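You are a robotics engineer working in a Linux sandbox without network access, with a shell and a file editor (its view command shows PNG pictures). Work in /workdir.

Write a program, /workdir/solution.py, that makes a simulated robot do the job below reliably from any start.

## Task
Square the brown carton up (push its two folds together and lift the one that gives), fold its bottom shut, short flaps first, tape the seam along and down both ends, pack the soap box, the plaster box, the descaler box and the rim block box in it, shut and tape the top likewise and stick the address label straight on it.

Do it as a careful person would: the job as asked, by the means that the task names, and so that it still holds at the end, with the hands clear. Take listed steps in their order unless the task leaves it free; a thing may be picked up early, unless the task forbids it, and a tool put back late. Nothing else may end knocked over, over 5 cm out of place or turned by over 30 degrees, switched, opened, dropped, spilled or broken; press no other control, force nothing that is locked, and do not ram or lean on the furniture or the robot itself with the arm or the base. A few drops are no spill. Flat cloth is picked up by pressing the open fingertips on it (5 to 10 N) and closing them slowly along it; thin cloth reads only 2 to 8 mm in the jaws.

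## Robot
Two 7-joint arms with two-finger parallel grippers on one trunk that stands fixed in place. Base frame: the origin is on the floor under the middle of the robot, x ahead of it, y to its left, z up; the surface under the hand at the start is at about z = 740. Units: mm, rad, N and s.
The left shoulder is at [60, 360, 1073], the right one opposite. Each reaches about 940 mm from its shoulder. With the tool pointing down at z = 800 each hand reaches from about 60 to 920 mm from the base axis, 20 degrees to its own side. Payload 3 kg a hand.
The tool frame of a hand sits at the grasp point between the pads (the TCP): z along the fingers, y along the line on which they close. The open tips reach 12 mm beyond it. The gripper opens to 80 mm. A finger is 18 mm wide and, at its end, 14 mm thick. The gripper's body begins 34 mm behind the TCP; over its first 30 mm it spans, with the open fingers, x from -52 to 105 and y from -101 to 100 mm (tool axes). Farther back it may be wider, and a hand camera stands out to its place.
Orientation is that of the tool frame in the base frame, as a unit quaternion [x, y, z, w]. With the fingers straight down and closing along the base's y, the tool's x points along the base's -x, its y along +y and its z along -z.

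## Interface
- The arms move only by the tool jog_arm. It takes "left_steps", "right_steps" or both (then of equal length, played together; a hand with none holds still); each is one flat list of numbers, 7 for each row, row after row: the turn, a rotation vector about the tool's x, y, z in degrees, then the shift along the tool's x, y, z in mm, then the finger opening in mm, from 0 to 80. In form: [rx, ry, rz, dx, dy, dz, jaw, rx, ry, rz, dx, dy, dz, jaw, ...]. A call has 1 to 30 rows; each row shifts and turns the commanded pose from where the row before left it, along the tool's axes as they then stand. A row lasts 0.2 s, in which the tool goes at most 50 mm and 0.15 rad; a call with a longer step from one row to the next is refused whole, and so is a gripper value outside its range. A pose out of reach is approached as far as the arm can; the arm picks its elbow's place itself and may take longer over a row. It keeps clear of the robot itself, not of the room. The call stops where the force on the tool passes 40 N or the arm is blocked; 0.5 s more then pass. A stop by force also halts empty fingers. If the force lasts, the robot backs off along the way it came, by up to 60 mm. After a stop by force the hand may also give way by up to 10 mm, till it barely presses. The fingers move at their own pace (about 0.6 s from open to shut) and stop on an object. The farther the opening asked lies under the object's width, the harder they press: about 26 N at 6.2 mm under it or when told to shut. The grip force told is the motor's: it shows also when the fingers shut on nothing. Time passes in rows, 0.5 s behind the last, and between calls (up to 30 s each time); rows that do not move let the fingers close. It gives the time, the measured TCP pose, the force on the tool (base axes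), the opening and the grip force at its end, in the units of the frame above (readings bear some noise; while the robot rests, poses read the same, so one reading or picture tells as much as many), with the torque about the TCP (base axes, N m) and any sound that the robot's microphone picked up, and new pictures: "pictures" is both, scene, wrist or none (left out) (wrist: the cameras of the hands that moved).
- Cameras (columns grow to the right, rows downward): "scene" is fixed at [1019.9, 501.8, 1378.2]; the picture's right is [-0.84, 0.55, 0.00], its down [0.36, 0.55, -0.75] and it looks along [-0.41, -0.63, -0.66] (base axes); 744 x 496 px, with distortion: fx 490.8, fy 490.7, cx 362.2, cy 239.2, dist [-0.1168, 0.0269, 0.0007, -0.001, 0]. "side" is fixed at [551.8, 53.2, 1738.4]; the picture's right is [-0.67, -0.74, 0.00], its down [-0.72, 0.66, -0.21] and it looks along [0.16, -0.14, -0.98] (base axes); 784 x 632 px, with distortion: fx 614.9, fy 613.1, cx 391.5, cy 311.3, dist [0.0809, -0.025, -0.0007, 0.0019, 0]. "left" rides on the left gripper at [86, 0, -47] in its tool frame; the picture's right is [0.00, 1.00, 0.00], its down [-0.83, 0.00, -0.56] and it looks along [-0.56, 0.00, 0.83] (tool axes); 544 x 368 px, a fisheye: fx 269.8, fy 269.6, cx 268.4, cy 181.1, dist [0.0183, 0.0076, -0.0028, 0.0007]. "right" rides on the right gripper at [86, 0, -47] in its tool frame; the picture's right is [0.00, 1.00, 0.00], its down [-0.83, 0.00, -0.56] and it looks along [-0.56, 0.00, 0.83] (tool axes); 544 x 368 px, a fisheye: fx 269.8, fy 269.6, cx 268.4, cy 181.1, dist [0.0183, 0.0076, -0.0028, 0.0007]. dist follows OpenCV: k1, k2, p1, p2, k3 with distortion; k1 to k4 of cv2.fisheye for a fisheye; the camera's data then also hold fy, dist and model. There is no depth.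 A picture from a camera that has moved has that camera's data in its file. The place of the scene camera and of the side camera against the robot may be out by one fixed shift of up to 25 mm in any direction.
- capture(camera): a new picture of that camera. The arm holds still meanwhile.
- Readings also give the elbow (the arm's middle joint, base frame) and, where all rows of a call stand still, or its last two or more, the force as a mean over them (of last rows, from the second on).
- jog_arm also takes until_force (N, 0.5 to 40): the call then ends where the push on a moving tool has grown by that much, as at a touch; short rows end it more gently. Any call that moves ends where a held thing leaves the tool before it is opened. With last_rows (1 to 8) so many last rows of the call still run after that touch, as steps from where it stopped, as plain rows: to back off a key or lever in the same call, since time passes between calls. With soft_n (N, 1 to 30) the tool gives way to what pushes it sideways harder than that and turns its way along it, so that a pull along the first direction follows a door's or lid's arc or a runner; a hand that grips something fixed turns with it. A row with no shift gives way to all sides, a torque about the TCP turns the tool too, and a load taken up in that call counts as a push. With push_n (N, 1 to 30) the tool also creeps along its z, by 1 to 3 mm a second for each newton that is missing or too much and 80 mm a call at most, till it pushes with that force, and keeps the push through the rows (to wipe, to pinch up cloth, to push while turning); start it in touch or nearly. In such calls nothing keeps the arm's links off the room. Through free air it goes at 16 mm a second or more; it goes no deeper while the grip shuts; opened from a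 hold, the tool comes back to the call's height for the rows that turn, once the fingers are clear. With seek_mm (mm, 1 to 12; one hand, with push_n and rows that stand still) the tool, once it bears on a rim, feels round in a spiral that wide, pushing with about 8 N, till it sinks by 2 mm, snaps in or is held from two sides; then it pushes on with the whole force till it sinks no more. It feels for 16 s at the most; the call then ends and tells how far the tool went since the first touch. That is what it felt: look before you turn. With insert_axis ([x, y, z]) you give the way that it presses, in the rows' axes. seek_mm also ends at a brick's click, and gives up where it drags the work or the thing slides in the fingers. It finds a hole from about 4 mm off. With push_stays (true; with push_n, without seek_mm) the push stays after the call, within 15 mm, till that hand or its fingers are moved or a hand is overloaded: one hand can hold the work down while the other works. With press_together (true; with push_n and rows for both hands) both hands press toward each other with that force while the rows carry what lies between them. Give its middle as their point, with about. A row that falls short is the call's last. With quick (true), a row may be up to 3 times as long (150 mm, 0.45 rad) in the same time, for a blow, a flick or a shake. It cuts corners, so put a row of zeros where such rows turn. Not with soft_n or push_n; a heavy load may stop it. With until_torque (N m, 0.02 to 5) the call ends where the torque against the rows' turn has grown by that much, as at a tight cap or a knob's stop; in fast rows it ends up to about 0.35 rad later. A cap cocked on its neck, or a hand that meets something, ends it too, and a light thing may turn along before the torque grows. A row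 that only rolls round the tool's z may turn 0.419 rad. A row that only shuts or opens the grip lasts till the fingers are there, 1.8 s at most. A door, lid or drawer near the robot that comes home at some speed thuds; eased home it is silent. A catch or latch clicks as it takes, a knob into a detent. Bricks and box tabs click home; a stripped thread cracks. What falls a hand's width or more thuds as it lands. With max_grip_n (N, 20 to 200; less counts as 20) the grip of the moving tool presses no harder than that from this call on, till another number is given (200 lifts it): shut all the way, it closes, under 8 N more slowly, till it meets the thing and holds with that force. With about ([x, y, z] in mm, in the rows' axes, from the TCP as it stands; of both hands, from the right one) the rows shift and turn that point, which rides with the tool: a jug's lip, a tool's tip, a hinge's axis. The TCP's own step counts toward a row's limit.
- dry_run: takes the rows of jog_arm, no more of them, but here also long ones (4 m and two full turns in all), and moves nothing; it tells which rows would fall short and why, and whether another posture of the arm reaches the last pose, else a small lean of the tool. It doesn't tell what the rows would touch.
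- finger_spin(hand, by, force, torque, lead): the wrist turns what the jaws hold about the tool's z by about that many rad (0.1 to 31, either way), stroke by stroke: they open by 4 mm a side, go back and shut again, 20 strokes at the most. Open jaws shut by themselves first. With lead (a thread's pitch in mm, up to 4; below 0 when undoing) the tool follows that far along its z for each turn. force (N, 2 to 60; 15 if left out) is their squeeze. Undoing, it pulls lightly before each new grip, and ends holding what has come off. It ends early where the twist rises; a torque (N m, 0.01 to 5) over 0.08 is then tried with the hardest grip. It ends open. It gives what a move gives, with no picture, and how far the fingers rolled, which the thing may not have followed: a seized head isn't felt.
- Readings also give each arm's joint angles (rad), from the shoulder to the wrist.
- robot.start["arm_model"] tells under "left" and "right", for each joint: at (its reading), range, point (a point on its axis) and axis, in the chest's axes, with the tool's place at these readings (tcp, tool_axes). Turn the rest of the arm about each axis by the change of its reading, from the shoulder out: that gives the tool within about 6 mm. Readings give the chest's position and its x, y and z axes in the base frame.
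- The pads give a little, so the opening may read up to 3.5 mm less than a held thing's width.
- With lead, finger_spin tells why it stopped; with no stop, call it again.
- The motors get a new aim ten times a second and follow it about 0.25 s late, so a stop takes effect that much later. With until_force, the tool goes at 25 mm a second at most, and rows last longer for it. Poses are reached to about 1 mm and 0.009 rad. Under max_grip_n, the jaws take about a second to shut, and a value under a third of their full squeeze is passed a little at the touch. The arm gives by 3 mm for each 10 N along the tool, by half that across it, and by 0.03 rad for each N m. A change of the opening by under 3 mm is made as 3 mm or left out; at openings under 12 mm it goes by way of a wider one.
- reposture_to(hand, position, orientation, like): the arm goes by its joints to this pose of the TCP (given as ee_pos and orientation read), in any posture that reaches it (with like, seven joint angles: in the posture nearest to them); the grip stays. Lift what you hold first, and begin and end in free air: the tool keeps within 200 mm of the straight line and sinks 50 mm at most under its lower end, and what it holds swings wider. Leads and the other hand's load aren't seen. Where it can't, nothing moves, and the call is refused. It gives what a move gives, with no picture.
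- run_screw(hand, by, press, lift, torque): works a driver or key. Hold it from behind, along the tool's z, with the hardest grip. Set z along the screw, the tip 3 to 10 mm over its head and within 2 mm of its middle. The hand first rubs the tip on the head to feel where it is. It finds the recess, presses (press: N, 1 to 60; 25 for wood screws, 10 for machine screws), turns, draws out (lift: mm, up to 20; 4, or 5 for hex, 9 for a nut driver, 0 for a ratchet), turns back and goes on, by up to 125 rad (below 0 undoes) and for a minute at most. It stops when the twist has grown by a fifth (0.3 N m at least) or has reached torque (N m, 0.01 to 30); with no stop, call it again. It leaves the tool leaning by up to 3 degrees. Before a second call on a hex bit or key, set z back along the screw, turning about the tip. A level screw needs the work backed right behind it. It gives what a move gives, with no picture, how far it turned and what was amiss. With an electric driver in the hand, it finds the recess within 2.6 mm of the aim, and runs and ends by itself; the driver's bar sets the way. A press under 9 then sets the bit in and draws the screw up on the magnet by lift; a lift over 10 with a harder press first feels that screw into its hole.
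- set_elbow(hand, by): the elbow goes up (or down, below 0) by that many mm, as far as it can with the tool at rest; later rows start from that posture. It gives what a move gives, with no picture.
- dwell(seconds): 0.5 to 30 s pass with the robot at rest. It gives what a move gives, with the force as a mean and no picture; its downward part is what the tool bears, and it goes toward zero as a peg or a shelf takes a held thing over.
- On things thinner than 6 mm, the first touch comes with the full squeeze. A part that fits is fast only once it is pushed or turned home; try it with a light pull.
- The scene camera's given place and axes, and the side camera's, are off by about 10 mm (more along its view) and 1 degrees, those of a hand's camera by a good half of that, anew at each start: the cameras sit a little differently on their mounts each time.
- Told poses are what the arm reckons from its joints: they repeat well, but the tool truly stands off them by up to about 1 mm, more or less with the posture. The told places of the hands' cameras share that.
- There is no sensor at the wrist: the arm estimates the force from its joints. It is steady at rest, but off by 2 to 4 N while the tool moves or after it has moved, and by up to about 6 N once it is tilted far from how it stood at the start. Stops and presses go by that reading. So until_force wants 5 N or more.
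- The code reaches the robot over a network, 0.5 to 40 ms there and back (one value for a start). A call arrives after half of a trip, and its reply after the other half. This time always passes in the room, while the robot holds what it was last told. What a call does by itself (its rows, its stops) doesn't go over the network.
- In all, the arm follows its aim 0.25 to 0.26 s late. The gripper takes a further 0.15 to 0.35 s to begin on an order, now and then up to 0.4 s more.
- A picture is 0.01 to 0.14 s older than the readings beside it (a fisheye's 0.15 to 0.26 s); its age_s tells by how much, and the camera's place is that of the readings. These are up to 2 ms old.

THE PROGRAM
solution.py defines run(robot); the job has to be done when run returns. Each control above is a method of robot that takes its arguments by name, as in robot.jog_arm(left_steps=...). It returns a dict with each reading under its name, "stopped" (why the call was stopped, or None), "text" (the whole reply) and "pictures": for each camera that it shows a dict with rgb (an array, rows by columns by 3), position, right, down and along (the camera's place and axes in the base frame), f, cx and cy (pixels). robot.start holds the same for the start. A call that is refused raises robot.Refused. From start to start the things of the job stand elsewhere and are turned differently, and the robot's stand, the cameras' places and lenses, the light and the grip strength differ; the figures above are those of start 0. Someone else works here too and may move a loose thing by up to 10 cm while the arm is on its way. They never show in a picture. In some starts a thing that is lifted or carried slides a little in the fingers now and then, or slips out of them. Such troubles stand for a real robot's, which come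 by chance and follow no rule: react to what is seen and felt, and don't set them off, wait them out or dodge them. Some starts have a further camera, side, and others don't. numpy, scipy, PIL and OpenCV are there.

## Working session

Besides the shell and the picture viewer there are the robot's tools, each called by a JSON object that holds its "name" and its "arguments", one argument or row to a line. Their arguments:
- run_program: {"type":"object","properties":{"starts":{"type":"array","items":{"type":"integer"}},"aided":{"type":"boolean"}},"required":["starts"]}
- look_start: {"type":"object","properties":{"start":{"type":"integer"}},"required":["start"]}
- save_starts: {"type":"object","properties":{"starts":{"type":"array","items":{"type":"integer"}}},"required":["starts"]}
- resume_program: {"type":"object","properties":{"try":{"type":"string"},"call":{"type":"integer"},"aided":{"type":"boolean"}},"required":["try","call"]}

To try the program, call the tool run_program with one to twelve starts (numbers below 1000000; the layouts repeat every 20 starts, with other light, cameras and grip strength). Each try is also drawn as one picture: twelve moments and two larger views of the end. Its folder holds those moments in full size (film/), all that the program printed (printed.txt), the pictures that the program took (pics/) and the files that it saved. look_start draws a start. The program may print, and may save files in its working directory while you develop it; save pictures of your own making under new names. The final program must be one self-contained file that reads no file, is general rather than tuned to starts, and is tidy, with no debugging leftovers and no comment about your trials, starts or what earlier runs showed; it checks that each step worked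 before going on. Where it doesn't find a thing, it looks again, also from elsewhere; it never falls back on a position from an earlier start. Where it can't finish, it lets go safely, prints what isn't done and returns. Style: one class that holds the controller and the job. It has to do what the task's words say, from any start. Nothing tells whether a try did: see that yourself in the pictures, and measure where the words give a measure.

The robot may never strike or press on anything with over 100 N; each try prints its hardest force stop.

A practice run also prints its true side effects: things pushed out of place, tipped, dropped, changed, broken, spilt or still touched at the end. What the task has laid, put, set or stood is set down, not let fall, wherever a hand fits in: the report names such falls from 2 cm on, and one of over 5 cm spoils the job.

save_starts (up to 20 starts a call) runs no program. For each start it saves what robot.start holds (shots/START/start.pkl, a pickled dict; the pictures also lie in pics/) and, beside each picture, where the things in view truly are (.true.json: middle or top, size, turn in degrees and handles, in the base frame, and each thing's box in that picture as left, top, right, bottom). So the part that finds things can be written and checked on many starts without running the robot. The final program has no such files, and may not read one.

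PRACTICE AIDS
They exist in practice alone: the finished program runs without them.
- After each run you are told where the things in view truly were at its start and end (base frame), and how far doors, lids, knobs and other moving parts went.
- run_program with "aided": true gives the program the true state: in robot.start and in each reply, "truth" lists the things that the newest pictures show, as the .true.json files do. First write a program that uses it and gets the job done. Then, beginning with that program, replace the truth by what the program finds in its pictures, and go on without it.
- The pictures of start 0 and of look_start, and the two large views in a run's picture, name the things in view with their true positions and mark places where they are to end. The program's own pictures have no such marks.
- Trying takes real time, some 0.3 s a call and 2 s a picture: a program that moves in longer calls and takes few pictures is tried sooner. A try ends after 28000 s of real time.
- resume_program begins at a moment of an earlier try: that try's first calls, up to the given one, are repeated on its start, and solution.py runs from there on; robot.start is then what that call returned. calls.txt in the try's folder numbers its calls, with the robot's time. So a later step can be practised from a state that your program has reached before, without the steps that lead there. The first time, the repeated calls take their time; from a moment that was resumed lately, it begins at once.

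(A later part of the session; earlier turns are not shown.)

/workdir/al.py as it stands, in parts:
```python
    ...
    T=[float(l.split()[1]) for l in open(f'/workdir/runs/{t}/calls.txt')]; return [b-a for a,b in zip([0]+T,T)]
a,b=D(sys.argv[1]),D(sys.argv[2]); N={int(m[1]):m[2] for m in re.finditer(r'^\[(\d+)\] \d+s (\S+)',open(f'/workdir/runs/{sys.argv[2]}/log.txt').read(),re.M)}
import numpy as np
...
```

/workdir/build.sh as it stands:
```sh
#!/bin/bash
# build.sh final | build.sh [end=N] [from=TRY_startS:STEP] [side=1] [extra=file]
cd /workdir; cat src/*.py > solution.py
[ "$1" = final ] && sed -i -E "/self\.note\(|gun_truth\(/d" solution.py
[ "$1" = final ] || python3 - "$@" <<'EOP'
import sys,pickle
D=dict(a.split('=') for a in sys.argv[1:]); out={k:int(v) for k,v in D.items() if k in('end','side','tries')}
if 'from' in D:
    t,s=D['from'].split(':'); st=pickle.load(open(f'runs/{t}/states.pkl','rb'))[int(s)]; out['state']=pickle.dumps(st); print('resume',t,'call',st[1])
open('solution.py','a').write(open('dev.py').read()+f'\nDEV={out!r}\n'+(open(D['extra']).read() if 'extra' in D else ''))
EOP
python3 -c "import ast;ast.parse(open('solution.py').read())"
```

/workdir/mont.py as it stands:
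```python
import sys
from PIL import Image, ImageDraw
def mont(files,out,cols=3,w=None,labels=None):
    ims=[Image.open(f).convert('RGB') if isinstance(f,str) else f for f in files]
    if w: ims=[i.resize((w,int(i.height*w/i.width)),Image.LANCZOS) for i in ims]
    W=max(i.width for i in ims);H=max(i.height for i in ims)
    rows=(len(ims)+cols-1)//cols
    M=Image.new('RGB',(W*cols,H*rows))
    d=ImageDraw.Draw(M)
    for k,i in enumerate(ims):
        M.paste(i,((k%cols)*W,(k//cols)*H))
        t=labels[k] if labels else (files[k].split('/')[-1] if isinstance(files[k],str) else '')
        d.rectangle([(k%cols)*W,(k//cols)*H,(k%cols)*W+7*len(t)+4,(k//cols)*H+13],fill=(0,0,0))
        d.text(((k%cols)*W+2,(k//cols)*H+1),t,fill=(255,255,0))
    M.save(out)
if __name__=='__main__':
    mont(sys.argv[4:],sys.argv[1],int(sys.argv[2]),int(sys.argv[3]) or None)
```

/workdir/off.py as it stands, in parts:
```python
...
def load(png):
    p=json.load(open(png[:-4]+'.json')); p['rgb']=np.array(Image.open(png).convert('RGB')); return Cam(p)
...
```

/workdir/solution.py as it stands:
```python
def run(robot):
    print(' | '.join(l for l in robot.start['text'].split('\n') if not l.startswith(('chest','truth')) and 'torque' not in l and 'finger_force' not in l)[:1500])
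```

```bash
cd /workdir; grep -H "left the tool" runs/*/log.txt | grep STOP | sed -E 's/runs\///; s/\/log.txt//; s/STOP:stopped in //; s/: the held thing.*one//; s/ F[-0-9,]+ w.*//' | cut -c1-150; grep -l "left the tool" runs/095*/printed.txt runs/108*/printed.txt; for r in runs/095*/ runs/108*/; do echo $r $(grep -c "left the tool" $r/printed.txt); done | tr '\n' ' '; ls runs/108_start306/pics/*.png | tail -22 | xargs -n1 basename | tr '\n' ' '; python3 mont.py v/a.png 2 900 runs/108_start306/film/$(ls runs/108_start306/film | tail -1) $(ls runs/108_start306/pics/*right.png | tail -1)
```

```text
078_start0:[174] 389s take_box:1244 row 6 (left hand) |l 643,204,885
078_start1:[356] 786s return_gun:1053 row 8 (right hand) |r 741,-611,847
078_start3:[166] 354s take_gun:936 row 5 (right hand) |r 747,-604,836
078_start6:[94] 196s take_gun:936 row 5 (right hand) |r 744,-610,832
078_start6:[328] 714s take_gun:936 row 4 (right hand) |r 746,-608,823
087_start8:[176] 384s take_box:1365 row 8 (left hand) |l 675,163,941
091_start104:[108] 244s take_gun:1021 row 10 (right hand) |r 743,-610,917
091_start108:[205] 448s take_box:1366 row 4 (left hand) |l 676,163,856
runs/095_start200/printed.txt
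runs/108_start300/printed.txt
runs/108_start306/printed.txt
runs/095_start200/ 1 runs/095_start201/ 0 runs/095_start202/ 0 runs/095_start203/ 0 runs/095_start204/ 0 runs/095_start205/ 0 runs/095_start206/ 0 runs/095_start207/ 0 runs/095_start208/ 0 runs/095_start209/ 0 runs/108_start300/ 1 runs/108_start301/ 0 runs/108_start302/ 0 runs/108_start303/ 0 runs/108_start304/ 0 runs/108_start305/ 0 runs/108_start306/ 1 runs/108_start307/ 0 411_right.png 413_right.png 427_left.png 427_right.png 430_right.png 432_right.png 439_left.png 439_right.png 442_right.png 444_right.png 452_left.png 452_right.png 455_right.png 457_right.png 464_left.png 464_right.png 467_right.png 469_right.png 477_left.png 477_right.png 480_right.png 482_right.png 
```

View /workdir/v/a.png

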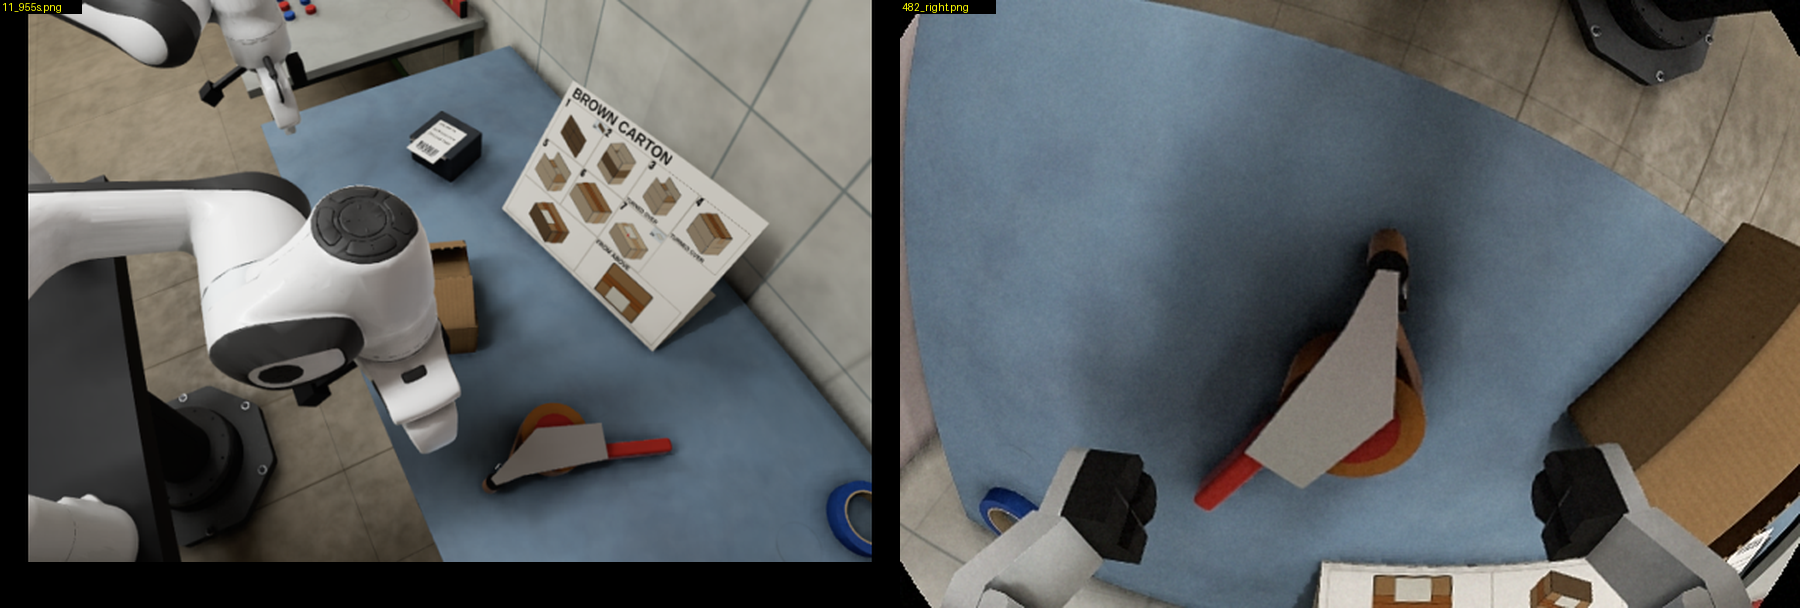

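```bash
cd /workdir; cat > seqp.py <<'EOF'
import sys,glob,json,os
# list the pictures of a run with camera positions (to find steps in a final run)
r=sys.argv[1]; lo,hi=int(sys.argv[2]),int(sys.argv[3])
for f in sorted(glob.glob(f'/workdir/runs/{r}/pics/*.json')):
    n=int(os.path.basename(f)[:3])
    if lo<=n<=hi:
        d=json.load(open(f)); print(os.path.basename(f)[:5]+':%d,%d,%d'%tuple(d['position']),end=' ')
EOF
python3 seqp.py 108_start300 100 660; echo; echo; python3 seqp.py 108_start303 100 400; echo; echo; python3 seqp.py 108_start305 100 600
```

```text
113_l:499,62,1174 113_r:499,-391,1174 117_r:528,-454,1072 119_r:588,-586,1052 121_r:649,-627,866 133_l:492,-112,1082 135_l:531,-126,1095 141_l:530,-133,966 192_l:453,-94,1048 195_r:812,-395,1073 204_l:500,61,1173 204_r:499,-390,1174 216_l:499,61,1175 216_r:498,-390,1174 220_r:528,-454,1072 222_r:588,-586,1052 224_r:653,-628,865 235_l:510,-124,1082 237_l:549,-137,1094 242_l:532,-133,969 257_l:500,61,1174 257_r:499,-391,1174 262_r:527,-455,1071 264_r:587,-586,1052 266_r:655,-627,865 277_l:499,-124,1081 279_l:538,-137,1094 284_l:538,-139,966 331_l:464,-100,1049 334_r:824,-397,1073 352_l:499,60,1090 352_r:499,-391,1089 356_l:620,110,1057 358_l:624,256,1056 363_l:639,291,874 371_r:499,-461,1088 379_l:655,-86,1018 379_r:499,-460,1088 386_l:655,-85,1018 386_r:499,-460,1088 389_l:620,108,1058 391_l:624,254,1058 396_l:637,109,877 412_l:500,61,1090 412_r:498,-390,1089 416_l:620,110,1055 418_l:625,255,1057 424_l:640,114,875 431_r:499,-461,1087 439_l:665,-85,1017 439_r:499,-461,1087 442_l:620,109,1058 444_l:625,255,1058 454_l:619,111,1057 456_l:624,257,1057 461_l:850,325,866 469_r:499,-461,1087 477_l:663,-83,1018 477_r:499,-461,1087 480_l:619,109,1058 482_l:624,254,1057 492_l:621,110,1057 494_l:626,256,1057 499_l:695,165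,872 506_r:499,-461,1087 514_l:664,-82,1017 514_r:499,-461,1087 522_l:499,60,1090 522_r:499,-392,1091 533_l:500,60,1090 533_r:499,-391,1090 537_l:648,100,1009 537_r:584,-372,1050 539_l:502,-59,1011 539_r:816,-292,1010 543_l:511,-58,1011 543_r:801,-287,1009 546_l:655,130,916 546_r:695,-125,1111 549_l:655,130,916 549_r:692,-132,937 559_l:647,107,953 559_r:494,-256,1047 569_l:499,61,1090 569_r:499,-391,1091 572_r:528,-454,1072 574_r:588,-586,1052 576_r:659,-624,866 587_l:485,-114,997 589_l:525,-128,1010 593_l:525,-131,882 636_l:455,-74,965 639_r:796,-397,989 643_l:620,110,1056 645_l:624,256,1056 648_l:786,211,886 653_l:773,216,1027 659_l:667,-40,995 

110_l:499,59,1174 110_r:498,-389,1173 114_r:528,-454,1072 116_r:587,-586,1052 118_r:648,-625,865 130_l:498,-110,1081 132_l:538,-124,1093 138_l:535,-131,966 189_l:461,-85,1048 192_r:814,-394,1072 201_l:500,60,1175 201_r:499,-390,1174 204_r:528,-454,1072 207_r:587,-586,1051 209_r:654,-624,865 220_l:494,-117,1080 222_l:534,-130,1093 227_l:535,-130,966 275_l:463,-83,1049 279_r:810,-397,1073 287_l:499,60,1174 287_r:498,-390,1174 290_r:527,-453,1072 292_r:587,-586,1053 294_r:659,-616,866 305_l:493,-118,1080 307_l:533,-131,1094 314_l:535,-132,965 362_l:463,-83,1048 365_r:813,-396,1072 383_l:499,60,1090 383_r:499,-390,1090 387_l:620,109,1056 389_l:624,254,1057 395_l:680,278,874 

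111_l:661,106,1037 111_r:507,-256,1131 125_l:499,62,1175 125_r:500,-390,1175 129_r:528,-454,1072 131_r:589,-586,1052 133_r:652,-626,866 145_l:497,-107,1082 147_l:537,-122,1095 153_l:535,-130,966 203_l:461,-81,1049 206_r:817,-388,1073 215_l:499,60,1175 215_r:499,-391,1173 218_r:529,-453,1072 220_r:589,-585,1053 222_r:659,-624,866 233_l:495,-120,1081 236_l:535,-133,1094 241_l:534,-132,966 290_l:459,-91,1048 293_r:814,-397,1074 311_l:499,61,1091 311_r:499,-390,1091 316_l:620,110,1057 318_l:624,256,1057 323_l:650,268,875 331_r:499,-460,1088 339_l:654,-84,1018 339_r:499,-460,1088 345_l:656,-82,1019 345_r:499,-460,1088 349_l:619,109,1058 351_l:623,255,1058 356_l:692,124,877 363_r:499,-460,1088 372_l:659,-78,1018 372_r:499,-460,1088 375_l:619,109,1057 377_l:623,255,1058 382_l:765,297,868 390_r:499,-460,1088 398_l:660,-75,1017 398_r:499,-460,1088 401_l:618,108,1056 403_l:622,254,1056 413_l:618,110,1057 415_l:623,257,1056 420_l:638,154,872 428_r:499,-460,1088 435_l:660,-73,1019 435_r:499,-460,1088 443_l:499,61,1090 443_r:499,-391,1090 455_l:498,60,1089 455_r:499,-390,1090 458_l:648,103,1010 458_r:585,-370,1050 460_l:503,-56,1010 460_r:817,-293,1011 464_l:510,-63,1011 464_r:803,-287,1010 468_l:648,132,916 468_r:694,-125,1112 471_l:648,132,916 471_r:692,-131,936 480_l:641,106,952 480_r:495,-258,1047 491_l:499,60,1090 491_r:499,-390,1090 494_r:528,-453,1072 496_r:588,-586,1052 498_r:661,-630,865 508_l:487,-111,996 510_l:527,-125,1009 515_l:526,-123,882 557_l:456,-73,965 561_r:799,-396,988 565_l:620,111,1056 567_l:623,256,1057 569_l:729,86,888 574_l:716,80,1027 580_l:669,-35,995 593_l:703,-48,996 
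```

```bash
cd /workdir; python3 mont.py v/a.png 4 480 runs/108_start300/pics/{192_left,195_right,242_left}.png runs/108_start303/pics/{189_left,192_right,275_left,279_right,362_left,365_right}.png runs/108_start305/pics/{203_left,206_right,290_left}.png
```

```text
(no output)
```

View /workdir/v/a.png

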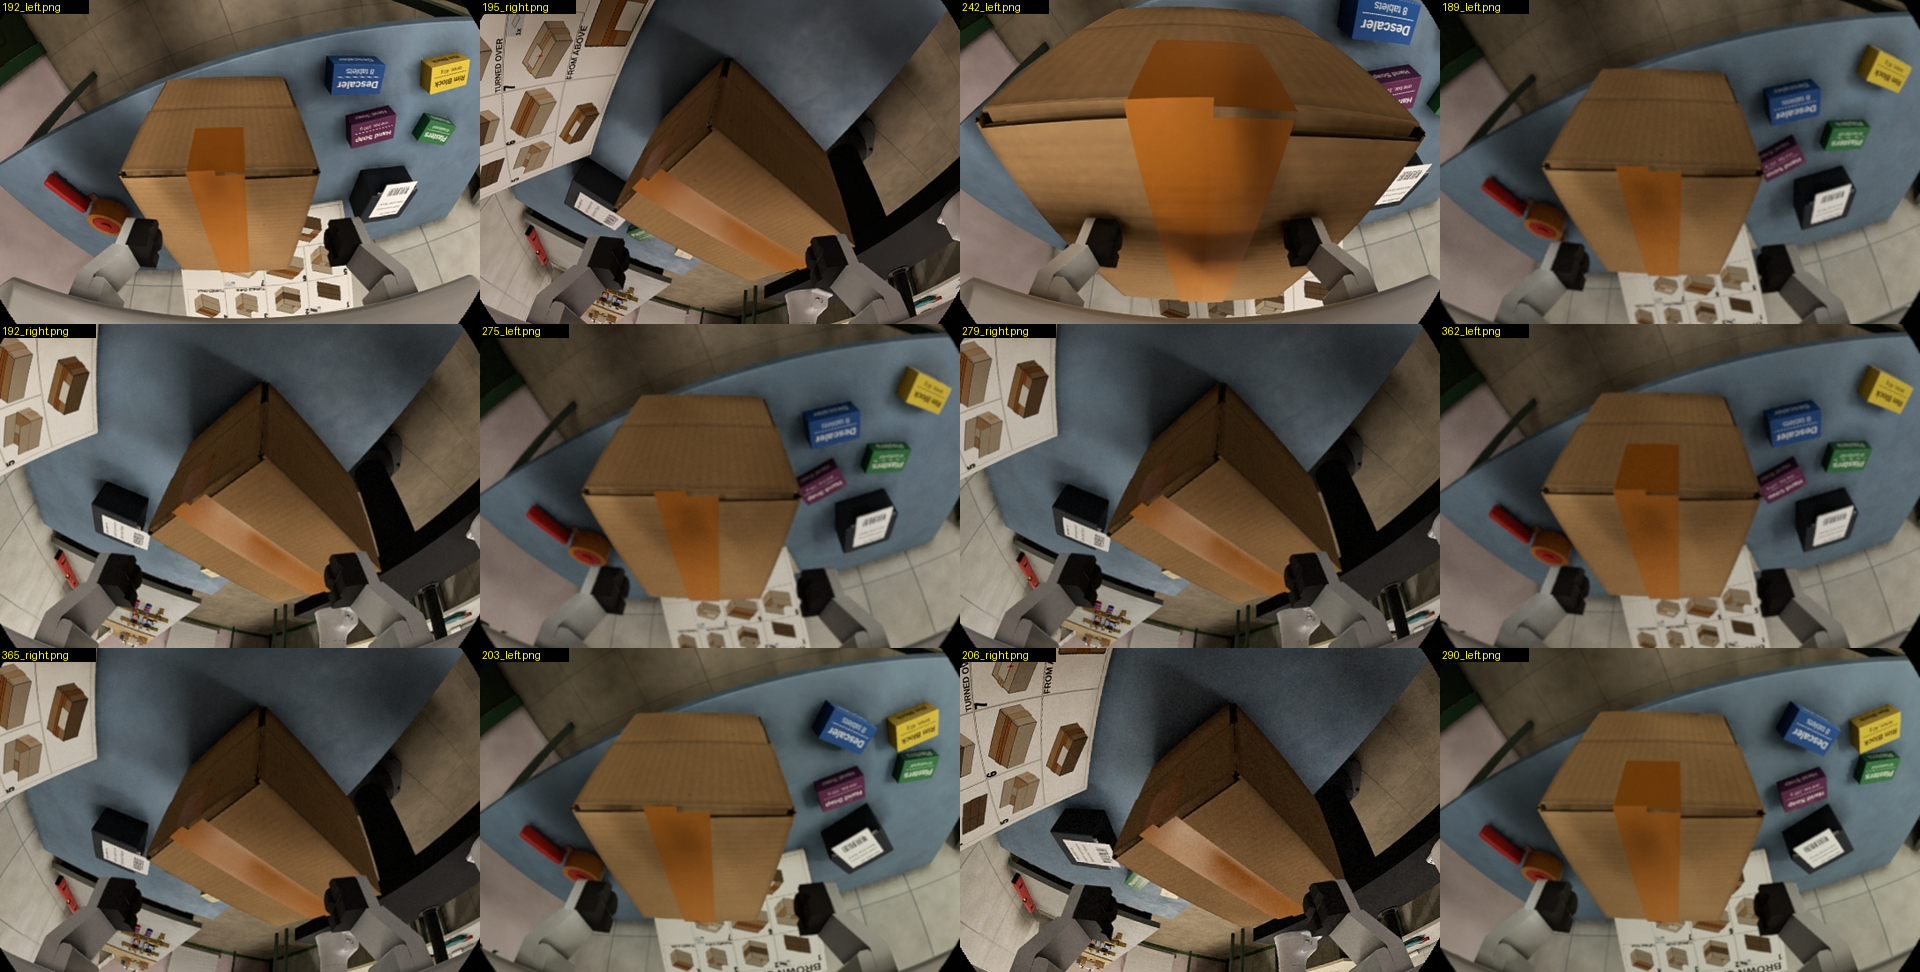

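```bash
cd /workdir; for r in runs/095*/; do echo $r $(grep -c "does not cover" $r/printed.txt); done | tr '\n' ' '; grep -c "TROUBLE the tape does not" runs/09[16]*/log.txt | tr '\n' ' '; cat st.sh sm.sh; ./build.sh end=5 tries=1
```

```text
runs/095_start200/ 0 runs/095_start201/ 0 runs/095_start202/ 0 runs/095_start203/ 0 runs/095_start204/ 0 runs/095_start205/ 0 runs/095_start206/ 0 runs/095_start207/ 0 runs/095_start208/ 0 runs/095_start209/ 0 runs/091_start100/log.txt:0 runs/091_start101/log.txt:1 runs/091_start102/log.txt:0 runs/091_start103/log.txt:1 runs/091_start104/log.txt:0 runs/091_start106/log.txt:0 runs/091_start107/log.txt:1 runs/091_start108/log.txt:0 runs/096_start200/log.txt:0 runs/096_start201/log.txt:0 runs/096_start203/log.txt:0 runs/096_start206/log.txt:0 runs/096_start209/log.txt:0 #!/bin/bash
# st.sh TRY_startS FROMSTEP TOSTEP [regex]: compact log of steps
awk "/^== $2 /{p=1} /^== $(($3+1)) /{p=0} p" /workdir/runs/$1/log.txt | grep -E "${4:-.}" | grep -vE "${X:-zzzz}" | sed -E 's/ q-?[0-9.]+,[-0-9.,]+//g; s/ [fklr]W(8[789]|9[0123])\b//g; s/ [fklr]T-?[0-3]\b//g; s/\.0\b//g; s/ fw=[-0-9,]+\/([-0-9]+)\/(8[89]|9[012])\b/ h\1/; s/ from [-0-9,]+//; s/ brown//; s/stopped in //; s/the force on the tool //; s/; the commanded pose[^|]*//; s/ TR\b//; s/^\[([0-9]+)\] [0-9]+s/\1/; s/:[0-9]{3,4} / /' | cut -c1-${W:-170}
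#!/bin/bash
# sm.sh TRY : one-screen summary (troubles, stops, last step)
for d in /workdir/runs/$1*; do echo "## $(basename $d): $(grep -E '^== [0-9]' $d/log.txt | tail -1) $(grep -c '^FAILED' $d/log.txt | sed 's/^0$/OK/;s/^1$/FAILED/')"; awk '/^== [0-9]/{s=$2} /TROUBLE|Error|STOP:|out of reach|thud|crack/{ if ($0 !~ /feel_top.*changed by as much/) print "  s" s, $0}' $d/log.txt | sed -E 's/ q-?[0-9.]+,[-0-9.,]+//g; s/ TR .*//; s/\(the readings are from after.*\|([lr] )/|\1/; s/stopped in //; s/the force on the tool //; s/ +NOTE//' | cut -c1-${W:-170} | head -${N:-8}; done
```

{"name": "run_program", "arguments": {
  "starts": [303,305,300],
  "aided": true
}}

```text
start 303: the program ran to its end; ended at 352 s after 160 calls; force stops 0; side effects: none; picture: runs/110_start303/film.png
truly, at the start (base frame, mm): brown carton middle [738.0, -201.0, 742.0], turned -91.0 degrees; soap box middle [785.0, 3.0, 755.0], turned -68.0 degrees; brown carton inside top [693.0, -201.0, 828.0], turned -91.0 degrees; plaster box middle [767.0, 138.0, 753.0], turned -103.0 degrees; descaler box middle [666.0, 27.0, 757.0], turned -90.0 degrees; rim block box middle [640.0, 200.0, 756.0], turned -115.0 degrees; address label middle [895.0, 99.0, 815.0], turned -88.0 degrees; brown carton front bottom flap middle [644.0, -200.0, 742.0], turned to 0.0 degrees (shut 90.0, open 0.0); brown carton left bottom flap middle [648.0, -165.0, 749.0], turned to 0.0 degrees (shut 90.0, open 0.0); brown carton back bottom flap middle [641.0, -370.0, 752.0], turned to 0.0 degrees (shut 90.0, open 0.0); brown carton right bottom flap middle [644.0, -405.0, 745.0], turned to -0.0 degrees (shut 90.0, open 0.0); brown carton left wall middle [738.0, -166.0, 749.0], turned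 to 2.0 degrees (shut 90.0, open 0.0); brown carton back wall middle [734.0, -371.0, 752.0], turned to 178.0 degrees (shut 90.0, open 0.0); brown carton right wall middle [734.0, -407.0, 745.0], turned to 2.0 degrees (shut 90.0, open 0.0); brown carton left top flap middle [828.0, -168.0, 749.0], turned to 0.0 degrees (shut 90.0, open 0.0); brown carton front top flap middle [831.0, -203.0, 742.0], turned to 0.0 degrees (shut 90.0, open 0.0)
truly, at the end (base frame, mm): brown carton middle [725.0, -108.0, 876.0], turned 158.0 degrees; soap box middle [785.0, 3.0, 755.0], turned -68.0 degrees; brown carton inside top [693.0, -189.0, 921.0], turned 158.0 degrees; plaster box middle [767.0, 138.0, 753.0], turned -103.0 degrees; descaler box middle [666.0, 27.0, 757.0], turned -90.0 degrees; rim block box middle [640.0, 200.0, 756.0], turned -115.0 degrees; address label middle [895.0, 99.0, 815.0], turned -88.0 degrees; brown carton back bottom flap middle [670.0, -227.0, 927.0], turned to 90.2 degrees (shut 90.0, open 0.0); brown carton back wall middle [655.0, -267.0, 876.0], turned to 92.3 degrees (shut 90.0, open 0.0); brown carton right bottom flap middle [616.0, -160.0, 923.0], turned to 90.0 degrees (shut 90.0, open 0.0); brown carton front bottom flap middle [709.0, -148.0, 927.0], turned to 90.3 degrees (shut 90.0, open 0.0); brown carton left bottom flap middle [763.0, -215.0, 923.0], turned to 90.0 degrees (shut 90.0, open 0.0); brown carton right wall middle [576.0, -143.0, 876.0], turned to 87.7 degrees (shut 90.0, open 0.0); brown carton back top flap middle [655.0, -266.0, 783.0], turned to 1.6 degrees (shut 90.0, open 0.0); brown carton left wall middle [803.0, -233.0, 876.0], turned to 87.7 degrees (shut 90.0, open 0.0); brown carton right top flap middle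 [577.0, -143.0, 787.0], turned to 1.3 degrees (shut 90.0, open 0.0)
truly, parts that move: brown carton front bottom flap turns from 90 (shut) to 0 (open) degrees: 0 at the start, 0 to 90.3 on the way, 90.3 at the end; brown carton left bottom flap turns from 90 (shut) to 0 (open) degrees: 0 at the start, -0.1 to 123.6 on the way, 90 at the end; brown carton back bottom flap turns from 90 (shut) to 0 (open) degrees: 0 at the start, -0.4 to 90.3 on the way, 90.2 at the end; brown carton right bottom flap turns from 90 (shut) to 0 (open) degrees: -0 at the start, -0 to 141.4 on the way, 90 at the end; brown carton left wall turns from 90 (shut) to 0 (open) degrees: 2 at the start, 2 to 126.2 on the way, 87.7 at the end; brown carton back wall turns from 90 (shut) to 0 (open) degrees: 178 at the start, 53.8 to 178 on the way, 92.3 at the end; brown carton right wall turns from 90 (shut) to 0 (open) degrees: 2 at the start, 2 to 126.2 on the way, 87.7 at the end; brown carton left top flap turns from 90 (shut) to 0 (open) degrees: 0 at the start, 0 to 0 on the way, 0 at the end

start 305: the program ran to its end; ended at 361 s after 161 calls; force stops 0; side effects: none; picture: runs/110_start305/film.png
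truly, at the start (base frame, mm): brown carton middle [751.0, -165.0, 742.0], turned -107.0 degrees; soap box middle [765.0, 46.0, 755.0], turned -81.0 degrees; brown carton inside top [708.0, -152.0, 828.0], turned -107.0 degrees; plaster box middle [757.0, 210.0, 753.0], turned -95.0 degrees; descaler box middle [644.0, 52.0, 757.0], turned -124.0 degrees; rim block box middle [666.0, 182.0, 756.0], turned -79.0 degrees; address label middle [883.0, 73.0, 815.0], turned -61.0 degrees; brown carton back bottom flap middle [612.0, -300.0, 752.0], turned to 0.0 degrees (shut 90.0, open 0.0); brown carton right bottom flap middle [605.0, -334.0, 745.0], turned to -0.0 degrees (shut 90.0, open 0.0); brown carton front bottom flap middle [661.0, -137.0, 742.0], turned to 0.0 degrees (shut 90.0, open 0.0); brown carton left bottom flap middle [675.0, -105.0, 749.0], turned to 0.0 degrees (shut 90.0, open 0.0); brown carton back wall middle [702.0, -327.0, 752.0], turned to 178.0 degrees (shut 90.0, open 0.0); brown carton right wall middle [691.0, -361.0, 745.0], turned to 2.0 degrees (shut 90.0, open 0.0); brown carton left wall middle [761.0, -131.0, 749.0], turned to 2.0 degrees (shut 90.0, open 0.0); brown carton back top flap middle [791.0, -354.0, 752.0], turned to 0.0 degrees (shut 90.0, open 0.0); brown carton right top flap middle [777.0, -387.0, 745.0], turned to -0.0 degrees (shut 90.0, open 0.0)
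truly, at the end (base frame, mm): brown carton middle [718.0, -106.0, 876.0], turned 158.0 degrees; soap box middle [765.0, 46.0, 755.0], turned -81.0 degrees; brown carton inside top [685.0, -186.0, 921.0], turned 158.0 degrees; plaster box middle [757.0, 210.0, 753.0], turned -95.0 degrees; descaler box middle [644.0, 52.0, 757.0], turned -124.0 degrees; rim block box middle [666.0, 182.0, 756.0], turned -79.0 degrees; address label middle [883.0, 73.0, 815.0], turned -61.0 degrees; brown carton back bottom flap middle [664.0, -224.0, 927.0], turned to 90.2 degrees (shut 90.0, open 0.0); brown carton back wall middle [648.0, -264.0, 876.0], turned to 91.8 degrees (shut 90.0, open 0.0); brown carton right bottom flap middle [610.0, -156.0, 923.0], turned to 90.0 degrees (shut 90.0, open 0.0); brown carton front bottom flap middle [702.0, -146.0, 927.0], turned to 90.3 degrees (shut 90.0, open 0.0); brown carton left bottom flap middle [756.0, -214.0, 923.0], turned to 90.0 degrees (shut 90.0, open 0.0); brown carton right wall middle [570.0, -139.0, 876.0], turned to 88.2 degrees (shut 90.0, open 0.0); brown carton back top flap middle [648.0, -263.0, 783.0], turned to 1.3 degrees (shut 90.0, open 0.0); brown carton left wall middle [796.0, -231.0, 876.0], turned to 88.2 degrees (shut 90.0, open 0.0); brown carton right top flap middle [571.0, -139.0, 787.0], turned to 1.3 degrees (shut 90.0, open 0.0)
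truly, parts that move: brown carton back bottom flap turns from 90 (shut) to 0 (open) degrees: 0 at the start, -0.5 to 90.3 on the way, 90.2 at the end; brown carton right bottom flap turns from 90 (shut) to 0 (open) degrees: -0 at the start, -0 to 141.3 on the way, 90 at the end; brown carton front bottom flap turns from 90 (shut) to 0 (open) degrees: 0 at the start, -0.2 to 90.3 on the way, 90.3 at the end; brown carton left bottom flap turns from 90 (shut) to 0 (open) degrees: 0 at the start, 0 to 123.8 on the way, 90 at the end; brown carton back wall turns from 90 (shut) to 0 (open) degrees: 178 at the start, 52.8 to 178 on the way, 91.8 at the end; brown carton right wall turns from 90 (shut) to 0 (open) degrees: 2 at the start, 2 to 127.2 on the way, 88.2 at the end; brown carton left wall turns from 90 (shut) to 0 (open) degrees: 2 at the start, 2 to 127.2 on the way, 88.2 at the end; brown carton back top flap turns from 90 (shut) to 0 (open) degrees: 0 at the start, -1.3 to 2.2 on the way, 1.3 at the end

start 300: the program ran to its end; ended at 358 s after 160 calls; force stops 0; side effects: none; picture: runs/110_start300/film.png
truly, at the start (base frame, mm): brown carton middle [680.0, -180.0, 742.0], turned -81.0 degrees; soap box middle [728.0, 57.0, 755.0], turned -89.0 degrees; brown carton inside top [636.0, -187.0, 828.0], turned -81.0 degrees; plaster box middle [777.0, 214.0, 753.0], turned -114.0 degrees; descaler box middle [619.0, 26.0, 757.0], turned -101.0 degrees; rim block box middle [644.0, 204.0, 756.0], turned -86.0 degrees; address label middle [892.0, 103.0, 815.0], turned -102.0 degrees; brown carton back bottom flap middle [614.0, -363.0, 752.0], turned to 0.0 degrees (shut 90.0, open 0.0); brown carton back wall middle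 [707.0, -348.0, 752.0], turned to 178.0 degrees (shut 90.0, open 0.0); brown carton front bottom flap middle [588.0, -195.0, 742.0], turned to 0.0 degrees (shut 90.0, open 0.0); brown carton left bottom flap middle [586.0, -160.0, 749.0], turned to 0.0 degrees (shut 90.0, open 0.0); brown carton left wall middle [675.0, -146.0, 749.0], turned to 2.0 degrees (shut 90.0, open 0.0); brown carton back top flap middle [800.0, -333.0, 752.0], turned to 0.0 degrees (shut 90.0, open 0.0); brown carton front top flap middle [773.0, -166.0, 742.0], turned to 0.0 degrees (shut 90.0, open 0.0); brown carton left top flap middle [763.0, -131.0, 749.0], turned to 0.0 degrees (shut 90.0, open 0.0); red tape gun middle [784.0, -586.0, 769.0], turned 10.0 degrees
truly, at the end (base frame, mm): brown carton middle [719.0, -102.0, 876.0], turned 160.0 degrees; soap box middle [728.0, 57.0, 755.0], turned -89.0 degrees; brown carton inside top [690.0, -183.0, 921.0], turned 160.0 degrees; plaster box middle [777.0, 214.0, 753.0], turned -114.0 degrees; descaler box middle [619.0, 26.0, 757.0], turned -101.0 degrees; rim block box middle [644.0, 204.0, 756.0], turned -86.0 degrees; address label middle [892.0, 103.0, 815.0], turned -102.0 degrees; brown carton back wall middle [655.0, -263.0, 876.0], turned to 92.3 degrees (shut 90.0, open 0.0); brown carton back bottom flap middle [669.0, -222.0, 927.0], turned to 90.2 degrees (shut 90.0, open 0.0); brown carton right bottom flap middle [613.0, -157.0, 923.0], turned to 90.0 degrees (shut 90.0, open 0.0); brown carton front bottom flap middle [705.0, -142.0, 927.0], turned to 90.3 degrees (shut 90.0, open 0.0); brown carton right wall middle [572.0, -141.0, 876.0], turned to 87.7 degrees (shut 90.0, open 0.0); brown carton left bottom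 flap middle [762.0, -207.0, 923.0], turned to 90.0 degrees (shut 90.0, open 0.0); brown carton back top flap middle [655.0, -262.0, 783.0], turned to 1.0 degrees (shut 90.0, open 0.0); brown carton left wall middle [802.0, -224.0, 876.0], turned to 87.7 degrees (shut 90.0, open 0.0); brown carton front top flap middle [719.0, -102.0, 783.0], turned to 0.6 degrees (shut 90.0, open 0.0)
truly, parts that move: brown carton back bottom flap turns from 90 (shut) to 0 (open) degrees: 0 at the start, -2.3 to 90.3 on the way, 90.2 at the end; brown carton back wall turns from 90 (shut) to 0 (open) degrees: 178 at the start, 53.3 to 178 on the way, 92.3 at the end; brown carton front bottom flap turns from 90 (shut) to 0 (open) degrees: 0 at the start, -1.2 to 90.3 on the way, 90.3 at the end; brown carton left bottom flap turns from 90 (shut) to 0 (open) degrees: 0 at the start, 0 to 126.6 on the way, 90 at the end; brown carton left wall turns from 90 (shut) to 0 (open) degrees: 2 at the start, 2 to 126.7 on the way, 87.7 at the end; brown carton back top flap turns from 90 (shut) to 0 (open) degrees: 0 at the start, -1.3 to 1.9 on the way, 1 at the end; brown carton front top flap turns from 90 (shut) to 0 (open) degrees: 0 at the start, 0 to 2.6 on the way, 0.6 at the end; brown carton left top flap turns from 90 (shut) to 0 (open) degrees: 0 at the start, 0 to 0 on the way, 0 at the end
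```

```bash
cd /workdir; ./sm.sh 110; cat > tq.sh <<'EOF'
#!/bin/bash
# tq.sh TRY_startS step : the near-end part of the taping
awk "/^== $2 /{p=1} /^== $(($2+1)) /{p=0} p" /workdir/runs/$1/log.txt | awk '/creep/{p=1} p' | grep -E "roll:|creep|bear_down|contrast" | sed -E 's/ q-?[0-9.]+,[-0-9.,]+//g; s/ TR.* c=/ c=/; s/ TR.*//; s/^\[([0-9]+)\] [0-9]+s [a-z_]+:[0-9]+/\1/; s/ w[0-9]+//; s/heard: ?//g; s/\|r //' | cut -c1-${W:-110} | tr '\n' ';'; echo
EOF
chmod +x tq.sh; ./tq.sh 110_start303 4; ./tq.sh 110_start305 4
```

```text
## 110_start300: == 4 tape the bottom OK
## 110_start303: == 4 tape the bottom OK
## 110_start305: == 4 tape the bottom OK
  NOTE creep 0.0 2.5;121 688,-184,1134 F1,-4,10 ! rip, rip, rip c=686.5,-186.0;125 |l 681,-130,944 F-1,1,18 c=686.5,-186.0;126 |l 681,-131,944 F-1,1,19 c=686.5,-186.0;127 528,-118,1101 F-2,-4,3 ! rip, rip, rip c=687.0,-185.5;128 471,-94,1084 F0,-1,-2 ! rip, rip c=687.0,-185.5;129 404,-67,1034 F-1,-2,-7 c=687.0,-185.5;130 413,-70,1034 F-2,-2,-5 c=687.0,-185.5;131 419,-72,1034 F-1,-2,-7 c=687.0,-185.5;132 413,-70,1024 F-0,-2,-5 c=687.0,-185.5;133 418,-72,1024 F-2,-4,-7 c=687.0,-185.5;134 413,-70,1014 F-3,-4,-6 c=687.0,-185.5;135 418,-73,1014 F-2,-3,-6 ! rip c=687.0,-185.5;136 413,-71,1004 F0,-1,-6 c=687.0,-185.5;137 418,-73,1005 F-2,-3,-5 c=687.0,-185.5;138 412,-71,998 F-3,-1,-6 c=687.0,-185.5;139 418,-73,998 F-2,-3,-6 c=687.0,-185.5;140 443,-83,1001 F-6,-1,-6 c=687.0,-185.5;141 460,-90,1022 F-4,-3,-7 c=687.0,-185.5;142 482,-98,1045 F-11,-1,-1 c=687.0,-185.5;143 510,-109,1062 F-8,1,-0 c=689.5,-187.5;144 439,-82,1082 F-3,-3,-6 c=689.5,-187.5;146 504,-326,1229 F-2,-2,-5 ! snap c=690.0,-187.5;  NOTE contrast 22.3,22.3,22.5,22.3,23.7,21.4,22.1,19.1,21.1,21.6,21.4,23.3,22.3,20.2,18.3,19.5,19.0,19.3;  NOTE contrast 89.8,91.2,91.8,91.6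,92.2,92.7,91.2,91.3,91.3,90.3,88.3,87.8,89.3,92.1,90.5,90.5,92.2,90.3;  NOTE contrast 60.5,58.7,56.0,54.1,50.7,49.9,46.8,44.8,43.6,42.2,39.7,38.4,36.9,35.6;
  NOTE creep 12.9 5.7;123 681,-182,1138 F2,-0,12 ! rip, rip, rip c=683.0,-185.5;127 |l 676,-128,943 F-1,-2,18 c=683.0,-185.5;128 |l 676,-128,943 F-2,-1,20 c=683.0,-185.5;129 520,-116,1104 F1,-2,1 ! rip, rip, rip c=683.0,-185.5;130 462,-92,1086 F3,-3,-1 ! rip, rip c=683.0,-185.5;131 394,-64,1035 F1,1,-4 c=683.0,-185.5;132 403,-68,1036 F-1,-0,-6 c=683.0,-185.5;133 409,-70,1035 F2,-1,-6 c=683.0,-185.5;134 403,-67,1025 F1,-0,-6 c=683.0,-185.5;135 409,-70,1024 F-1,-1,-6 c=683.0,-185.5;136 404,-67,1015 F0,-2,-4 c=683.0,-185.5;137 409,-70,1014 F2,-1,-6 ! rip c=683.0,-185.5;138 403,-68,1005 F1,-2,-5 c=683.0,-185.5;139 409,-70,1005 F1,-1,-6 c=683.0,-185.5;140 403,-68,999 F2,1,-5 c=683.0,-185.5;141 409,-70,999 F-0,-2,-5 c=683.0,-185.5;142 433,-80,1003 F-4,1,-6 c=683.0,-185.5;143 451,-88,1024 F-2,-0,-8 c=683.0,-185.5;144 474,-97,1047 F-5,-1,-7 ! snap c=683.0,-185.5;145 430,-79,1086 F1,1,-7 c=683.0,-185.5;147 495,-322,1235 F-1,-0,-6 c=683.0,-185.0;  NOTE contrast 15.0,14.0,11.7,11.9,10.9,14.8,12.5,17.1,17.0,15.7,15.8,14.8,17.7,20.4,20.3,16.0,17.4,15.1;  NOTE contrast 88.9,88.6,87.9,90.5,89.3,88.3,88.4,91.5,89.0,89.5,90.7,90.8,90.7,90.4,90.8,91.7,90.2,88.2;  NOTE contrast 62.1,59.2,58.2,54.2,52.5,50.8,49.2,46.9,44.5,42.0,39.9,38.6,35.8,35.0;
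```

```bash
cd /workdir; awk 'NR>1{printf "%s:%.1f ", $1, $2-p} {p=$2}' <(sed -n 105,165p runs/108_start303/calls.txt); echo; awk 'NR>1{printf "%s:%.1f ", $1, $2-p} {p=$2}' <(sed -n 100,160p runs/110_start303/calls.txt); echo; ./st.sh 110_start303 4 4 "measure_gun|FIT|hold_flaps|bear|feel" | cut -c1-150
```

```text
106:0.7 107:0.7 108:0.8 109:1.7 110:2.1 111:1.2 112:1.9 113:1.8 114:1.9 115:1.9 116:1.7 117:4.3 118:3.1 119:1.0 120:4.5 121:1.5 122:4.4 123:2.5 124:0.9 125:0.7 126:6.6 127:2.7 128:3.1 129:0.8 130:2.3 131:0.9 132:2.7 133:1.0 134:3.1 135:0.9 136:3.5 137:0.8 138:3.9 139:2.1 140:2.0 141:2.3 142:2.3 143:0.9 144:4.1 145:6.7 146:2.4 147:1.9 148:1.6 149:1.7 150:3.7 151:1.7 152:1.7 153:0.7 154:2.6 155:3.9 156:0.7 157:2.0 158:3.3 159:2.1 160:1.1 161:0.7 162:0.8 163:1.9 164:0.7 165:6.1 
101:6.5 102:1.1 103:2.2 104:0.7 105:1.7 106:0.8 107:6.3 108:0.9 109:0.8 110:0.7 111:1.7 112:2.2 113:0.9 114:2.5 115:1.7 116:1.7 117:1.8 118:4.4 119:4.3 120:0.9 121:4.6 122:1.5 123:4.3 124:2.6 125:0.9 126:0.7 127:6.5 128:2.8 129:3.1 130:0.7 131:2.4 132:0.9 133:2.7 134:0.9 135:3.2 136:0.9 137:3.5 138:0.8 139:3.9 140:2.1 141:2.1 142:2.3 143:2.4 144:2.9 145:0.9 146:3.3 147:6.7 148:2.4 149:1.9 150:2.3 151:1.7 152:3.7 153:1.7 154:0.8 155:1.7 156:4.0 157:0.7 158:1.9 159:2.6 160:0.5 
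  FIT21 take_gun red or orange 699.6,-615.7,10.1 q0.71 red tape gun=784,-586,769/10 
103 measure_gun |l 587,-145,1117 F0,-0,-3 w80 fB42 kB44 lB89 rB89 h158 c=686.5,-185
104 measure_gun |l 587,-145,1116 F-0,-0,-2 w80 fB42 kB44 lB89 rB89 h158 c=686.5,-185
  FIT22 measure_gun red or orange 3.4,-0.2,-0.2,0.3,2.2,0.6 q0.70 red tape gun=842,-247,1170/-12 
105 hold_flaps |l 629,-162,1071 F-0,1,0 w80 fB42 kB44 lB89 rB89 h158 c=686.5,-185
106 hold_flaps |l 629,-162,1071 F-1,0,-0 w80 fB42 kB44 lB89 rB89 h158 c=686.5,-185
  FIT23 locate 687.3,-186.1,-22.6,87,42.9,83.9,41,86 q0.68 fB42 kB44 lB89 rB89 h158 c=686.5,-185
107 hold_flaps |l 629,-164,943 F-1,1,11 w28 fB90 kB90 lB90 rB90 h158 c=686,-185.5
108 bear_down |l 629,-164,943 F-3,2,20 w28 fB90 kB90 lB90 rB90 h158 c=686,-186
109 hold_flaps |l 629,-164,943 F-3,2,20 w28 fB90 kB90 lB90 rB90 h158 c=686,-186
110 hold_flaps |l 629,-164,943 F-3,2,20 w28 fB90 kB90 lB90 rB90 h158 c=686,-186
  FIT24 locate 688.4,-187.3,-22.1,87.7,89.4,90,89.5,90 q0.79 fB90 kB90 lB90 rB90 h158 c=686,-186
111 hold_flaps |l 626,-163,944 F1,-2,18 w28 fB90 kB90 lB90 rB90 h158 c=686.5,-186
119 feel_top STOP:row 19 (right hand): changed by as much as was asked|r 791,-224,1134 F1,-4,-4 w22 ! heard: rip fB90 kB90 lB90 rB90 h158 c=686.5,-186
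120 feel_top |r 791,-224,1134 F1,-4,-4 w22 fB90 kB90 lB90 rB90 h158 c=686.5,-186
125 bear_down |l 681,-130,944 F-1,1,18 w79 fB90 kB90 lB90 rB90 h158 c=686.5,-186
126 bear_down |l 681,-131,944 F-1,1,19 w79 fB90 kB90 lB90 rB90 h158 c=686.5,-186
  FIT25 locate 688.8,-187.2,-22.1,89.2,89.4,90,89.5,90 q0.69 fB90 kB90 lB90 rB90 h158 c=690,-187.5
```

```bash
cd /workdir; cat > peek2.py <<'EOF'
import numpy as np, math
from scipy.spatial.transform import Rotation
def run(robot):
    s=robot.start
    print([l for l in s['text'].split('\n') if l.startswith(('heard','stopped'))], s['right_ee_pos'], s['right_ft_force'], s['right_torque'], s['right_gripper_width'],'L',s['left_ft_force'])
    T={t['name']:t for cam in ('right','left','scene') for t in robot.capture(camera=cam).get('truth') or []}
    g=T['red tape gun']; c,h=np.array(g['centre']),np.array(g['handles'][0])
    W=[T[n] for n in ('brown carton','brown carton back wall') if n in T]
    R=Rotation.from_quat(s['right_orientation']).as_matrix(); p=np.array(s['right_ee_pos'])
    ct,ht=R.T@(c-p),R.T@(h-p); print('gun in tool',ct.round(1),ht.round(1),g['yaw'],g['tilt'],[(w['centre'],w['yaw']) for w in W])
EOF
cp peek2.py solution.py; grep -h "gun in tool" runs/07[3-9]*/log.txt | head -12
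```

```text
  NOTE gun in tool: centre -43.8,17.7,8.8 handle 46.0,0.8,-17.4 pitch 16.3 yaw -11.0 tilt 91
  NOTE gun in tool: centre -43.4,17.9,8.6 handle 46.6,0.6,-16.9 pitch 15.8 yaw -12.0 tilt 91
  NOTE gun in tool: centre -42.9,18.1,9.0 handle 46.6,0.8,-17.8 pitch 16.6 yaw 157.0 tilt 90
  NOTE gun in tool: centre -43.6,18.3,8.8 handle 46.1,0.5,-17.5 pitch 16.3 yaw 161.0 tilt 90
  NOTE gun in tool: centre -44.7,17.8,8.9 handle 45.0,0.5,-17.5 pitch 16.4 yaw 162.0 tilt 90
  NOTE gun in tool: centre -46.5,17.9,9.1 handle 43.3,0.5,-16.9 pitch 16.2 yaw 163.0 tilt 90
  NOTE gun in tool: centre -48.1,17.7,8.3 handle 42.0,0.7,-16.9 pitch 15.6 yaw 165.0 tilt 89
  NOTE gun in tool: centre -48.7,17.8,9.4 handle 40.9,0.8,-17.3 pitch 16.6 yaw 162.0 tilt 90
  NOTE gun in tool: centre -51.1,18.1,10.0 handle 38.3,0.5,-17.3 pitch 16.9 yaw 159.0 tilt 90
  NOTE gun in tool: centre -52.0,17.4,10.4 handle 37.5,0.3,-16.9 pitch 17.0 yaw 158.0 tilt 90
  NOTE gun in tool: centre -51.2,20.5,10.6 handle 37.5,-1.2,-16.7 pitch 17.1 yaw 156.0 tilt 90
  NOTE gun in tool: centre -52.0,19.3,10.2 handle 36.5,-1.1,-16.7 pitch 16.9 yaw -16.0 tilt 90
```

{"name": "resume_program", "arguments": {
  "try": "108_start303",
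  "call": 138,
  "aided": true
}}

```text
start 303: the program crashed; ended at 306 s after 3 calls; force stops 0; side effects: supplies front bottom is still touched; supplies gun is still touched; picture: runs/111_start303/film.png
truly, at the start (base frame, mm): brown carton middle [738.0, -201.0, 742.0], turned -91.0 degrees; soap box middle [785.0, 3.0, 755.0], turned -68.0 degrees; brown carton inside top [693.0, -201.0, 828.0], turned -91.0 degrees; plaster box middle [767.0, 138.0, 753.0], turned -103.0 degrees; descaler box middle [666.0, 27.0, 757.0], turned -90.0 degrees; rim block box middle [640.0, 200.0, 756.0], turned -115.0 degrees; address label middle [895.0, 99.0, 815.0], turned -88.0 degrees; brown carton front bottom flap middle [644.0, -200.0, 742.0], turned to 0.0 degrees (shut 90.0, open 0.0); brown carton left bottom flap middle [648.0, -165.0, 749.0], turned to 0.0 degrees (shut 90.0, open 0.0); brown carton back bottom flap middle [641.0, -370.0, 752.0], turned to 0.0 degrees (shut 90.0, open 0.0); brown carton right bottom flap middle [644.0, -405.0, 745.0], turned to -0.0 degrees (shut 90.0, open 0.0); brown carton left wall middle [738.0, -166.0, 749.0], turned to 2.0 degrees (shut 90.0, open 0.0); brown carton back wall middle [734.0, -371.0, 752.0], turned to 178.0 degrees (shut 90.0, open 0.0); brown carton right wall middle [734.0, -407.0, 745.0], turned to 2.0 degrees (shut 90.0, open 0.0); brown carton left top flap middle [828.0, -168.0, 749.0], turned to 0.0 degrees (shut 90.0, open 0.0); brown carton front top flap middle [831.0, -203.0, 742.0], turned to 0.0 degrees (shut 90.0, open 0.0)
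truly, at the end (base frame, mm): brown carton middle [716.0, -99.0, 876.0], turned 161.0 degrees; soap box middle [785.0, 3.0, 755.0], turned -68.0 degrees; brown carton inside top [688.0, -181.0, 921.0], turned 161.0 degrees; plaster box middle [767.0, 138.0, 753.0], turned -103.0 degrees; descaler box middle [666.0, 27.0, 757.0], turned -90.0 degrees; rim block box middle [640.0, 200.0, 756.0], turned -115.0 degrees; address label middle [895.0, 99.0, 815.0], turned -88.0 degrees; brown carton front bottom flap middle [702.0, -140.0, 927.0], turned to 90.3 degrees (shut 90.0, open 0.0); brown carton right bottom flap middle [610.0, -156.0, 923.0], turned to 90.0 degrees (shut 90.0, open 0.0); red tape gun middle [454.0, -107.0, 982.0], turned -21.0 degrees; brown carton back bottom flap middle [668.0, -221.0, 927.0], turned to 90.2 degrees (shut 90.0, open 0.0); brown carton left bottom flap middle [760.0, -205.0, 923.0], turned to 90.0 degrees (shut 90.0, open 0.0); brown carton right wall middle [569.0, -141.0, 876.0], turned to 87.9 degrees (shut 90.0, open 0.0); brown carton back wall middle [654.0, -262.0, 876.0], turned to 92.1 degrees (shut 90.0, open 0.0); brown carton front top flap middle [716.0, -100.0, 783.0], turned to 0.8 degrees (shut 90.0, open 0.0); brown carton left wall middle [800.0, -220.0, 876.0], turned to 87.9 degrees (shut 90.0, open 0.0)
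truly, parts that move: brown carton front bottom flap turns from 90 (shut) to 0 (open) degrees: 0 at the start, -1.5 to 90.3 on the way, 90.3 at the end; brown carton left bottom flap turns from 90 (shut) to 0 (open) degrees: 0 at the start, 0 to 122.7 on the way, 90 at the end; brown carton back bottom flap turns from 90 (shut) to 0 (open) degrees: 0 at the start, -1.2 to 90.3 on the way, 90.2 at the end; brown carton right bottom flap turns from 90 (shut) to 0 (open) degrees: -0 at the start, -0 to 141.4 on the way, 90 at the end; brown carton left wall turns from 90 (shut) to 0 (open) degrees: 2 at the start, 2 to 126.3 on the way, 87.9 at the end; brown carton back wall turns from 90 (shut) to 0 (open) degrees: 178 at the start, 53.7 to 178 on the way, 92.1 at the end; brown carton right wall turns from 90 (shut) to 0 (open) degrees: 2 at the start, 2 to 126.3 on the way, 87.9 at the end; brown carton left top flap turns from 90 (shut) to 0 (open) degrees: 0 at the start, 0 to 0 on the way, 0 at the end
[] [403.9, -85.4, 999.9] [-1.4, -2.4, -6.6] [0.27, 0.19, 0.05] 24.6 L [0.8, -0.6, 21.3]
Traceback (most recent call last):
  File "solution.py", line 10, in run
    ct,ht=R.T@(c-p),R.T@(h-p); print('gun in tool',ct.round(1),ht.round(1),g['yaw'],g['tilt'],[(w['centre'],w['yaw']) for w in W])
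                                                                                                            ~^^^^^^^
KeyError: 'yaw'
```

```bash
cd /workdir; python3 mont.py v/a.png 3 600 $(ls runs/111_start303/pics/*.png | tail -3)
```

```text
(no output)
```

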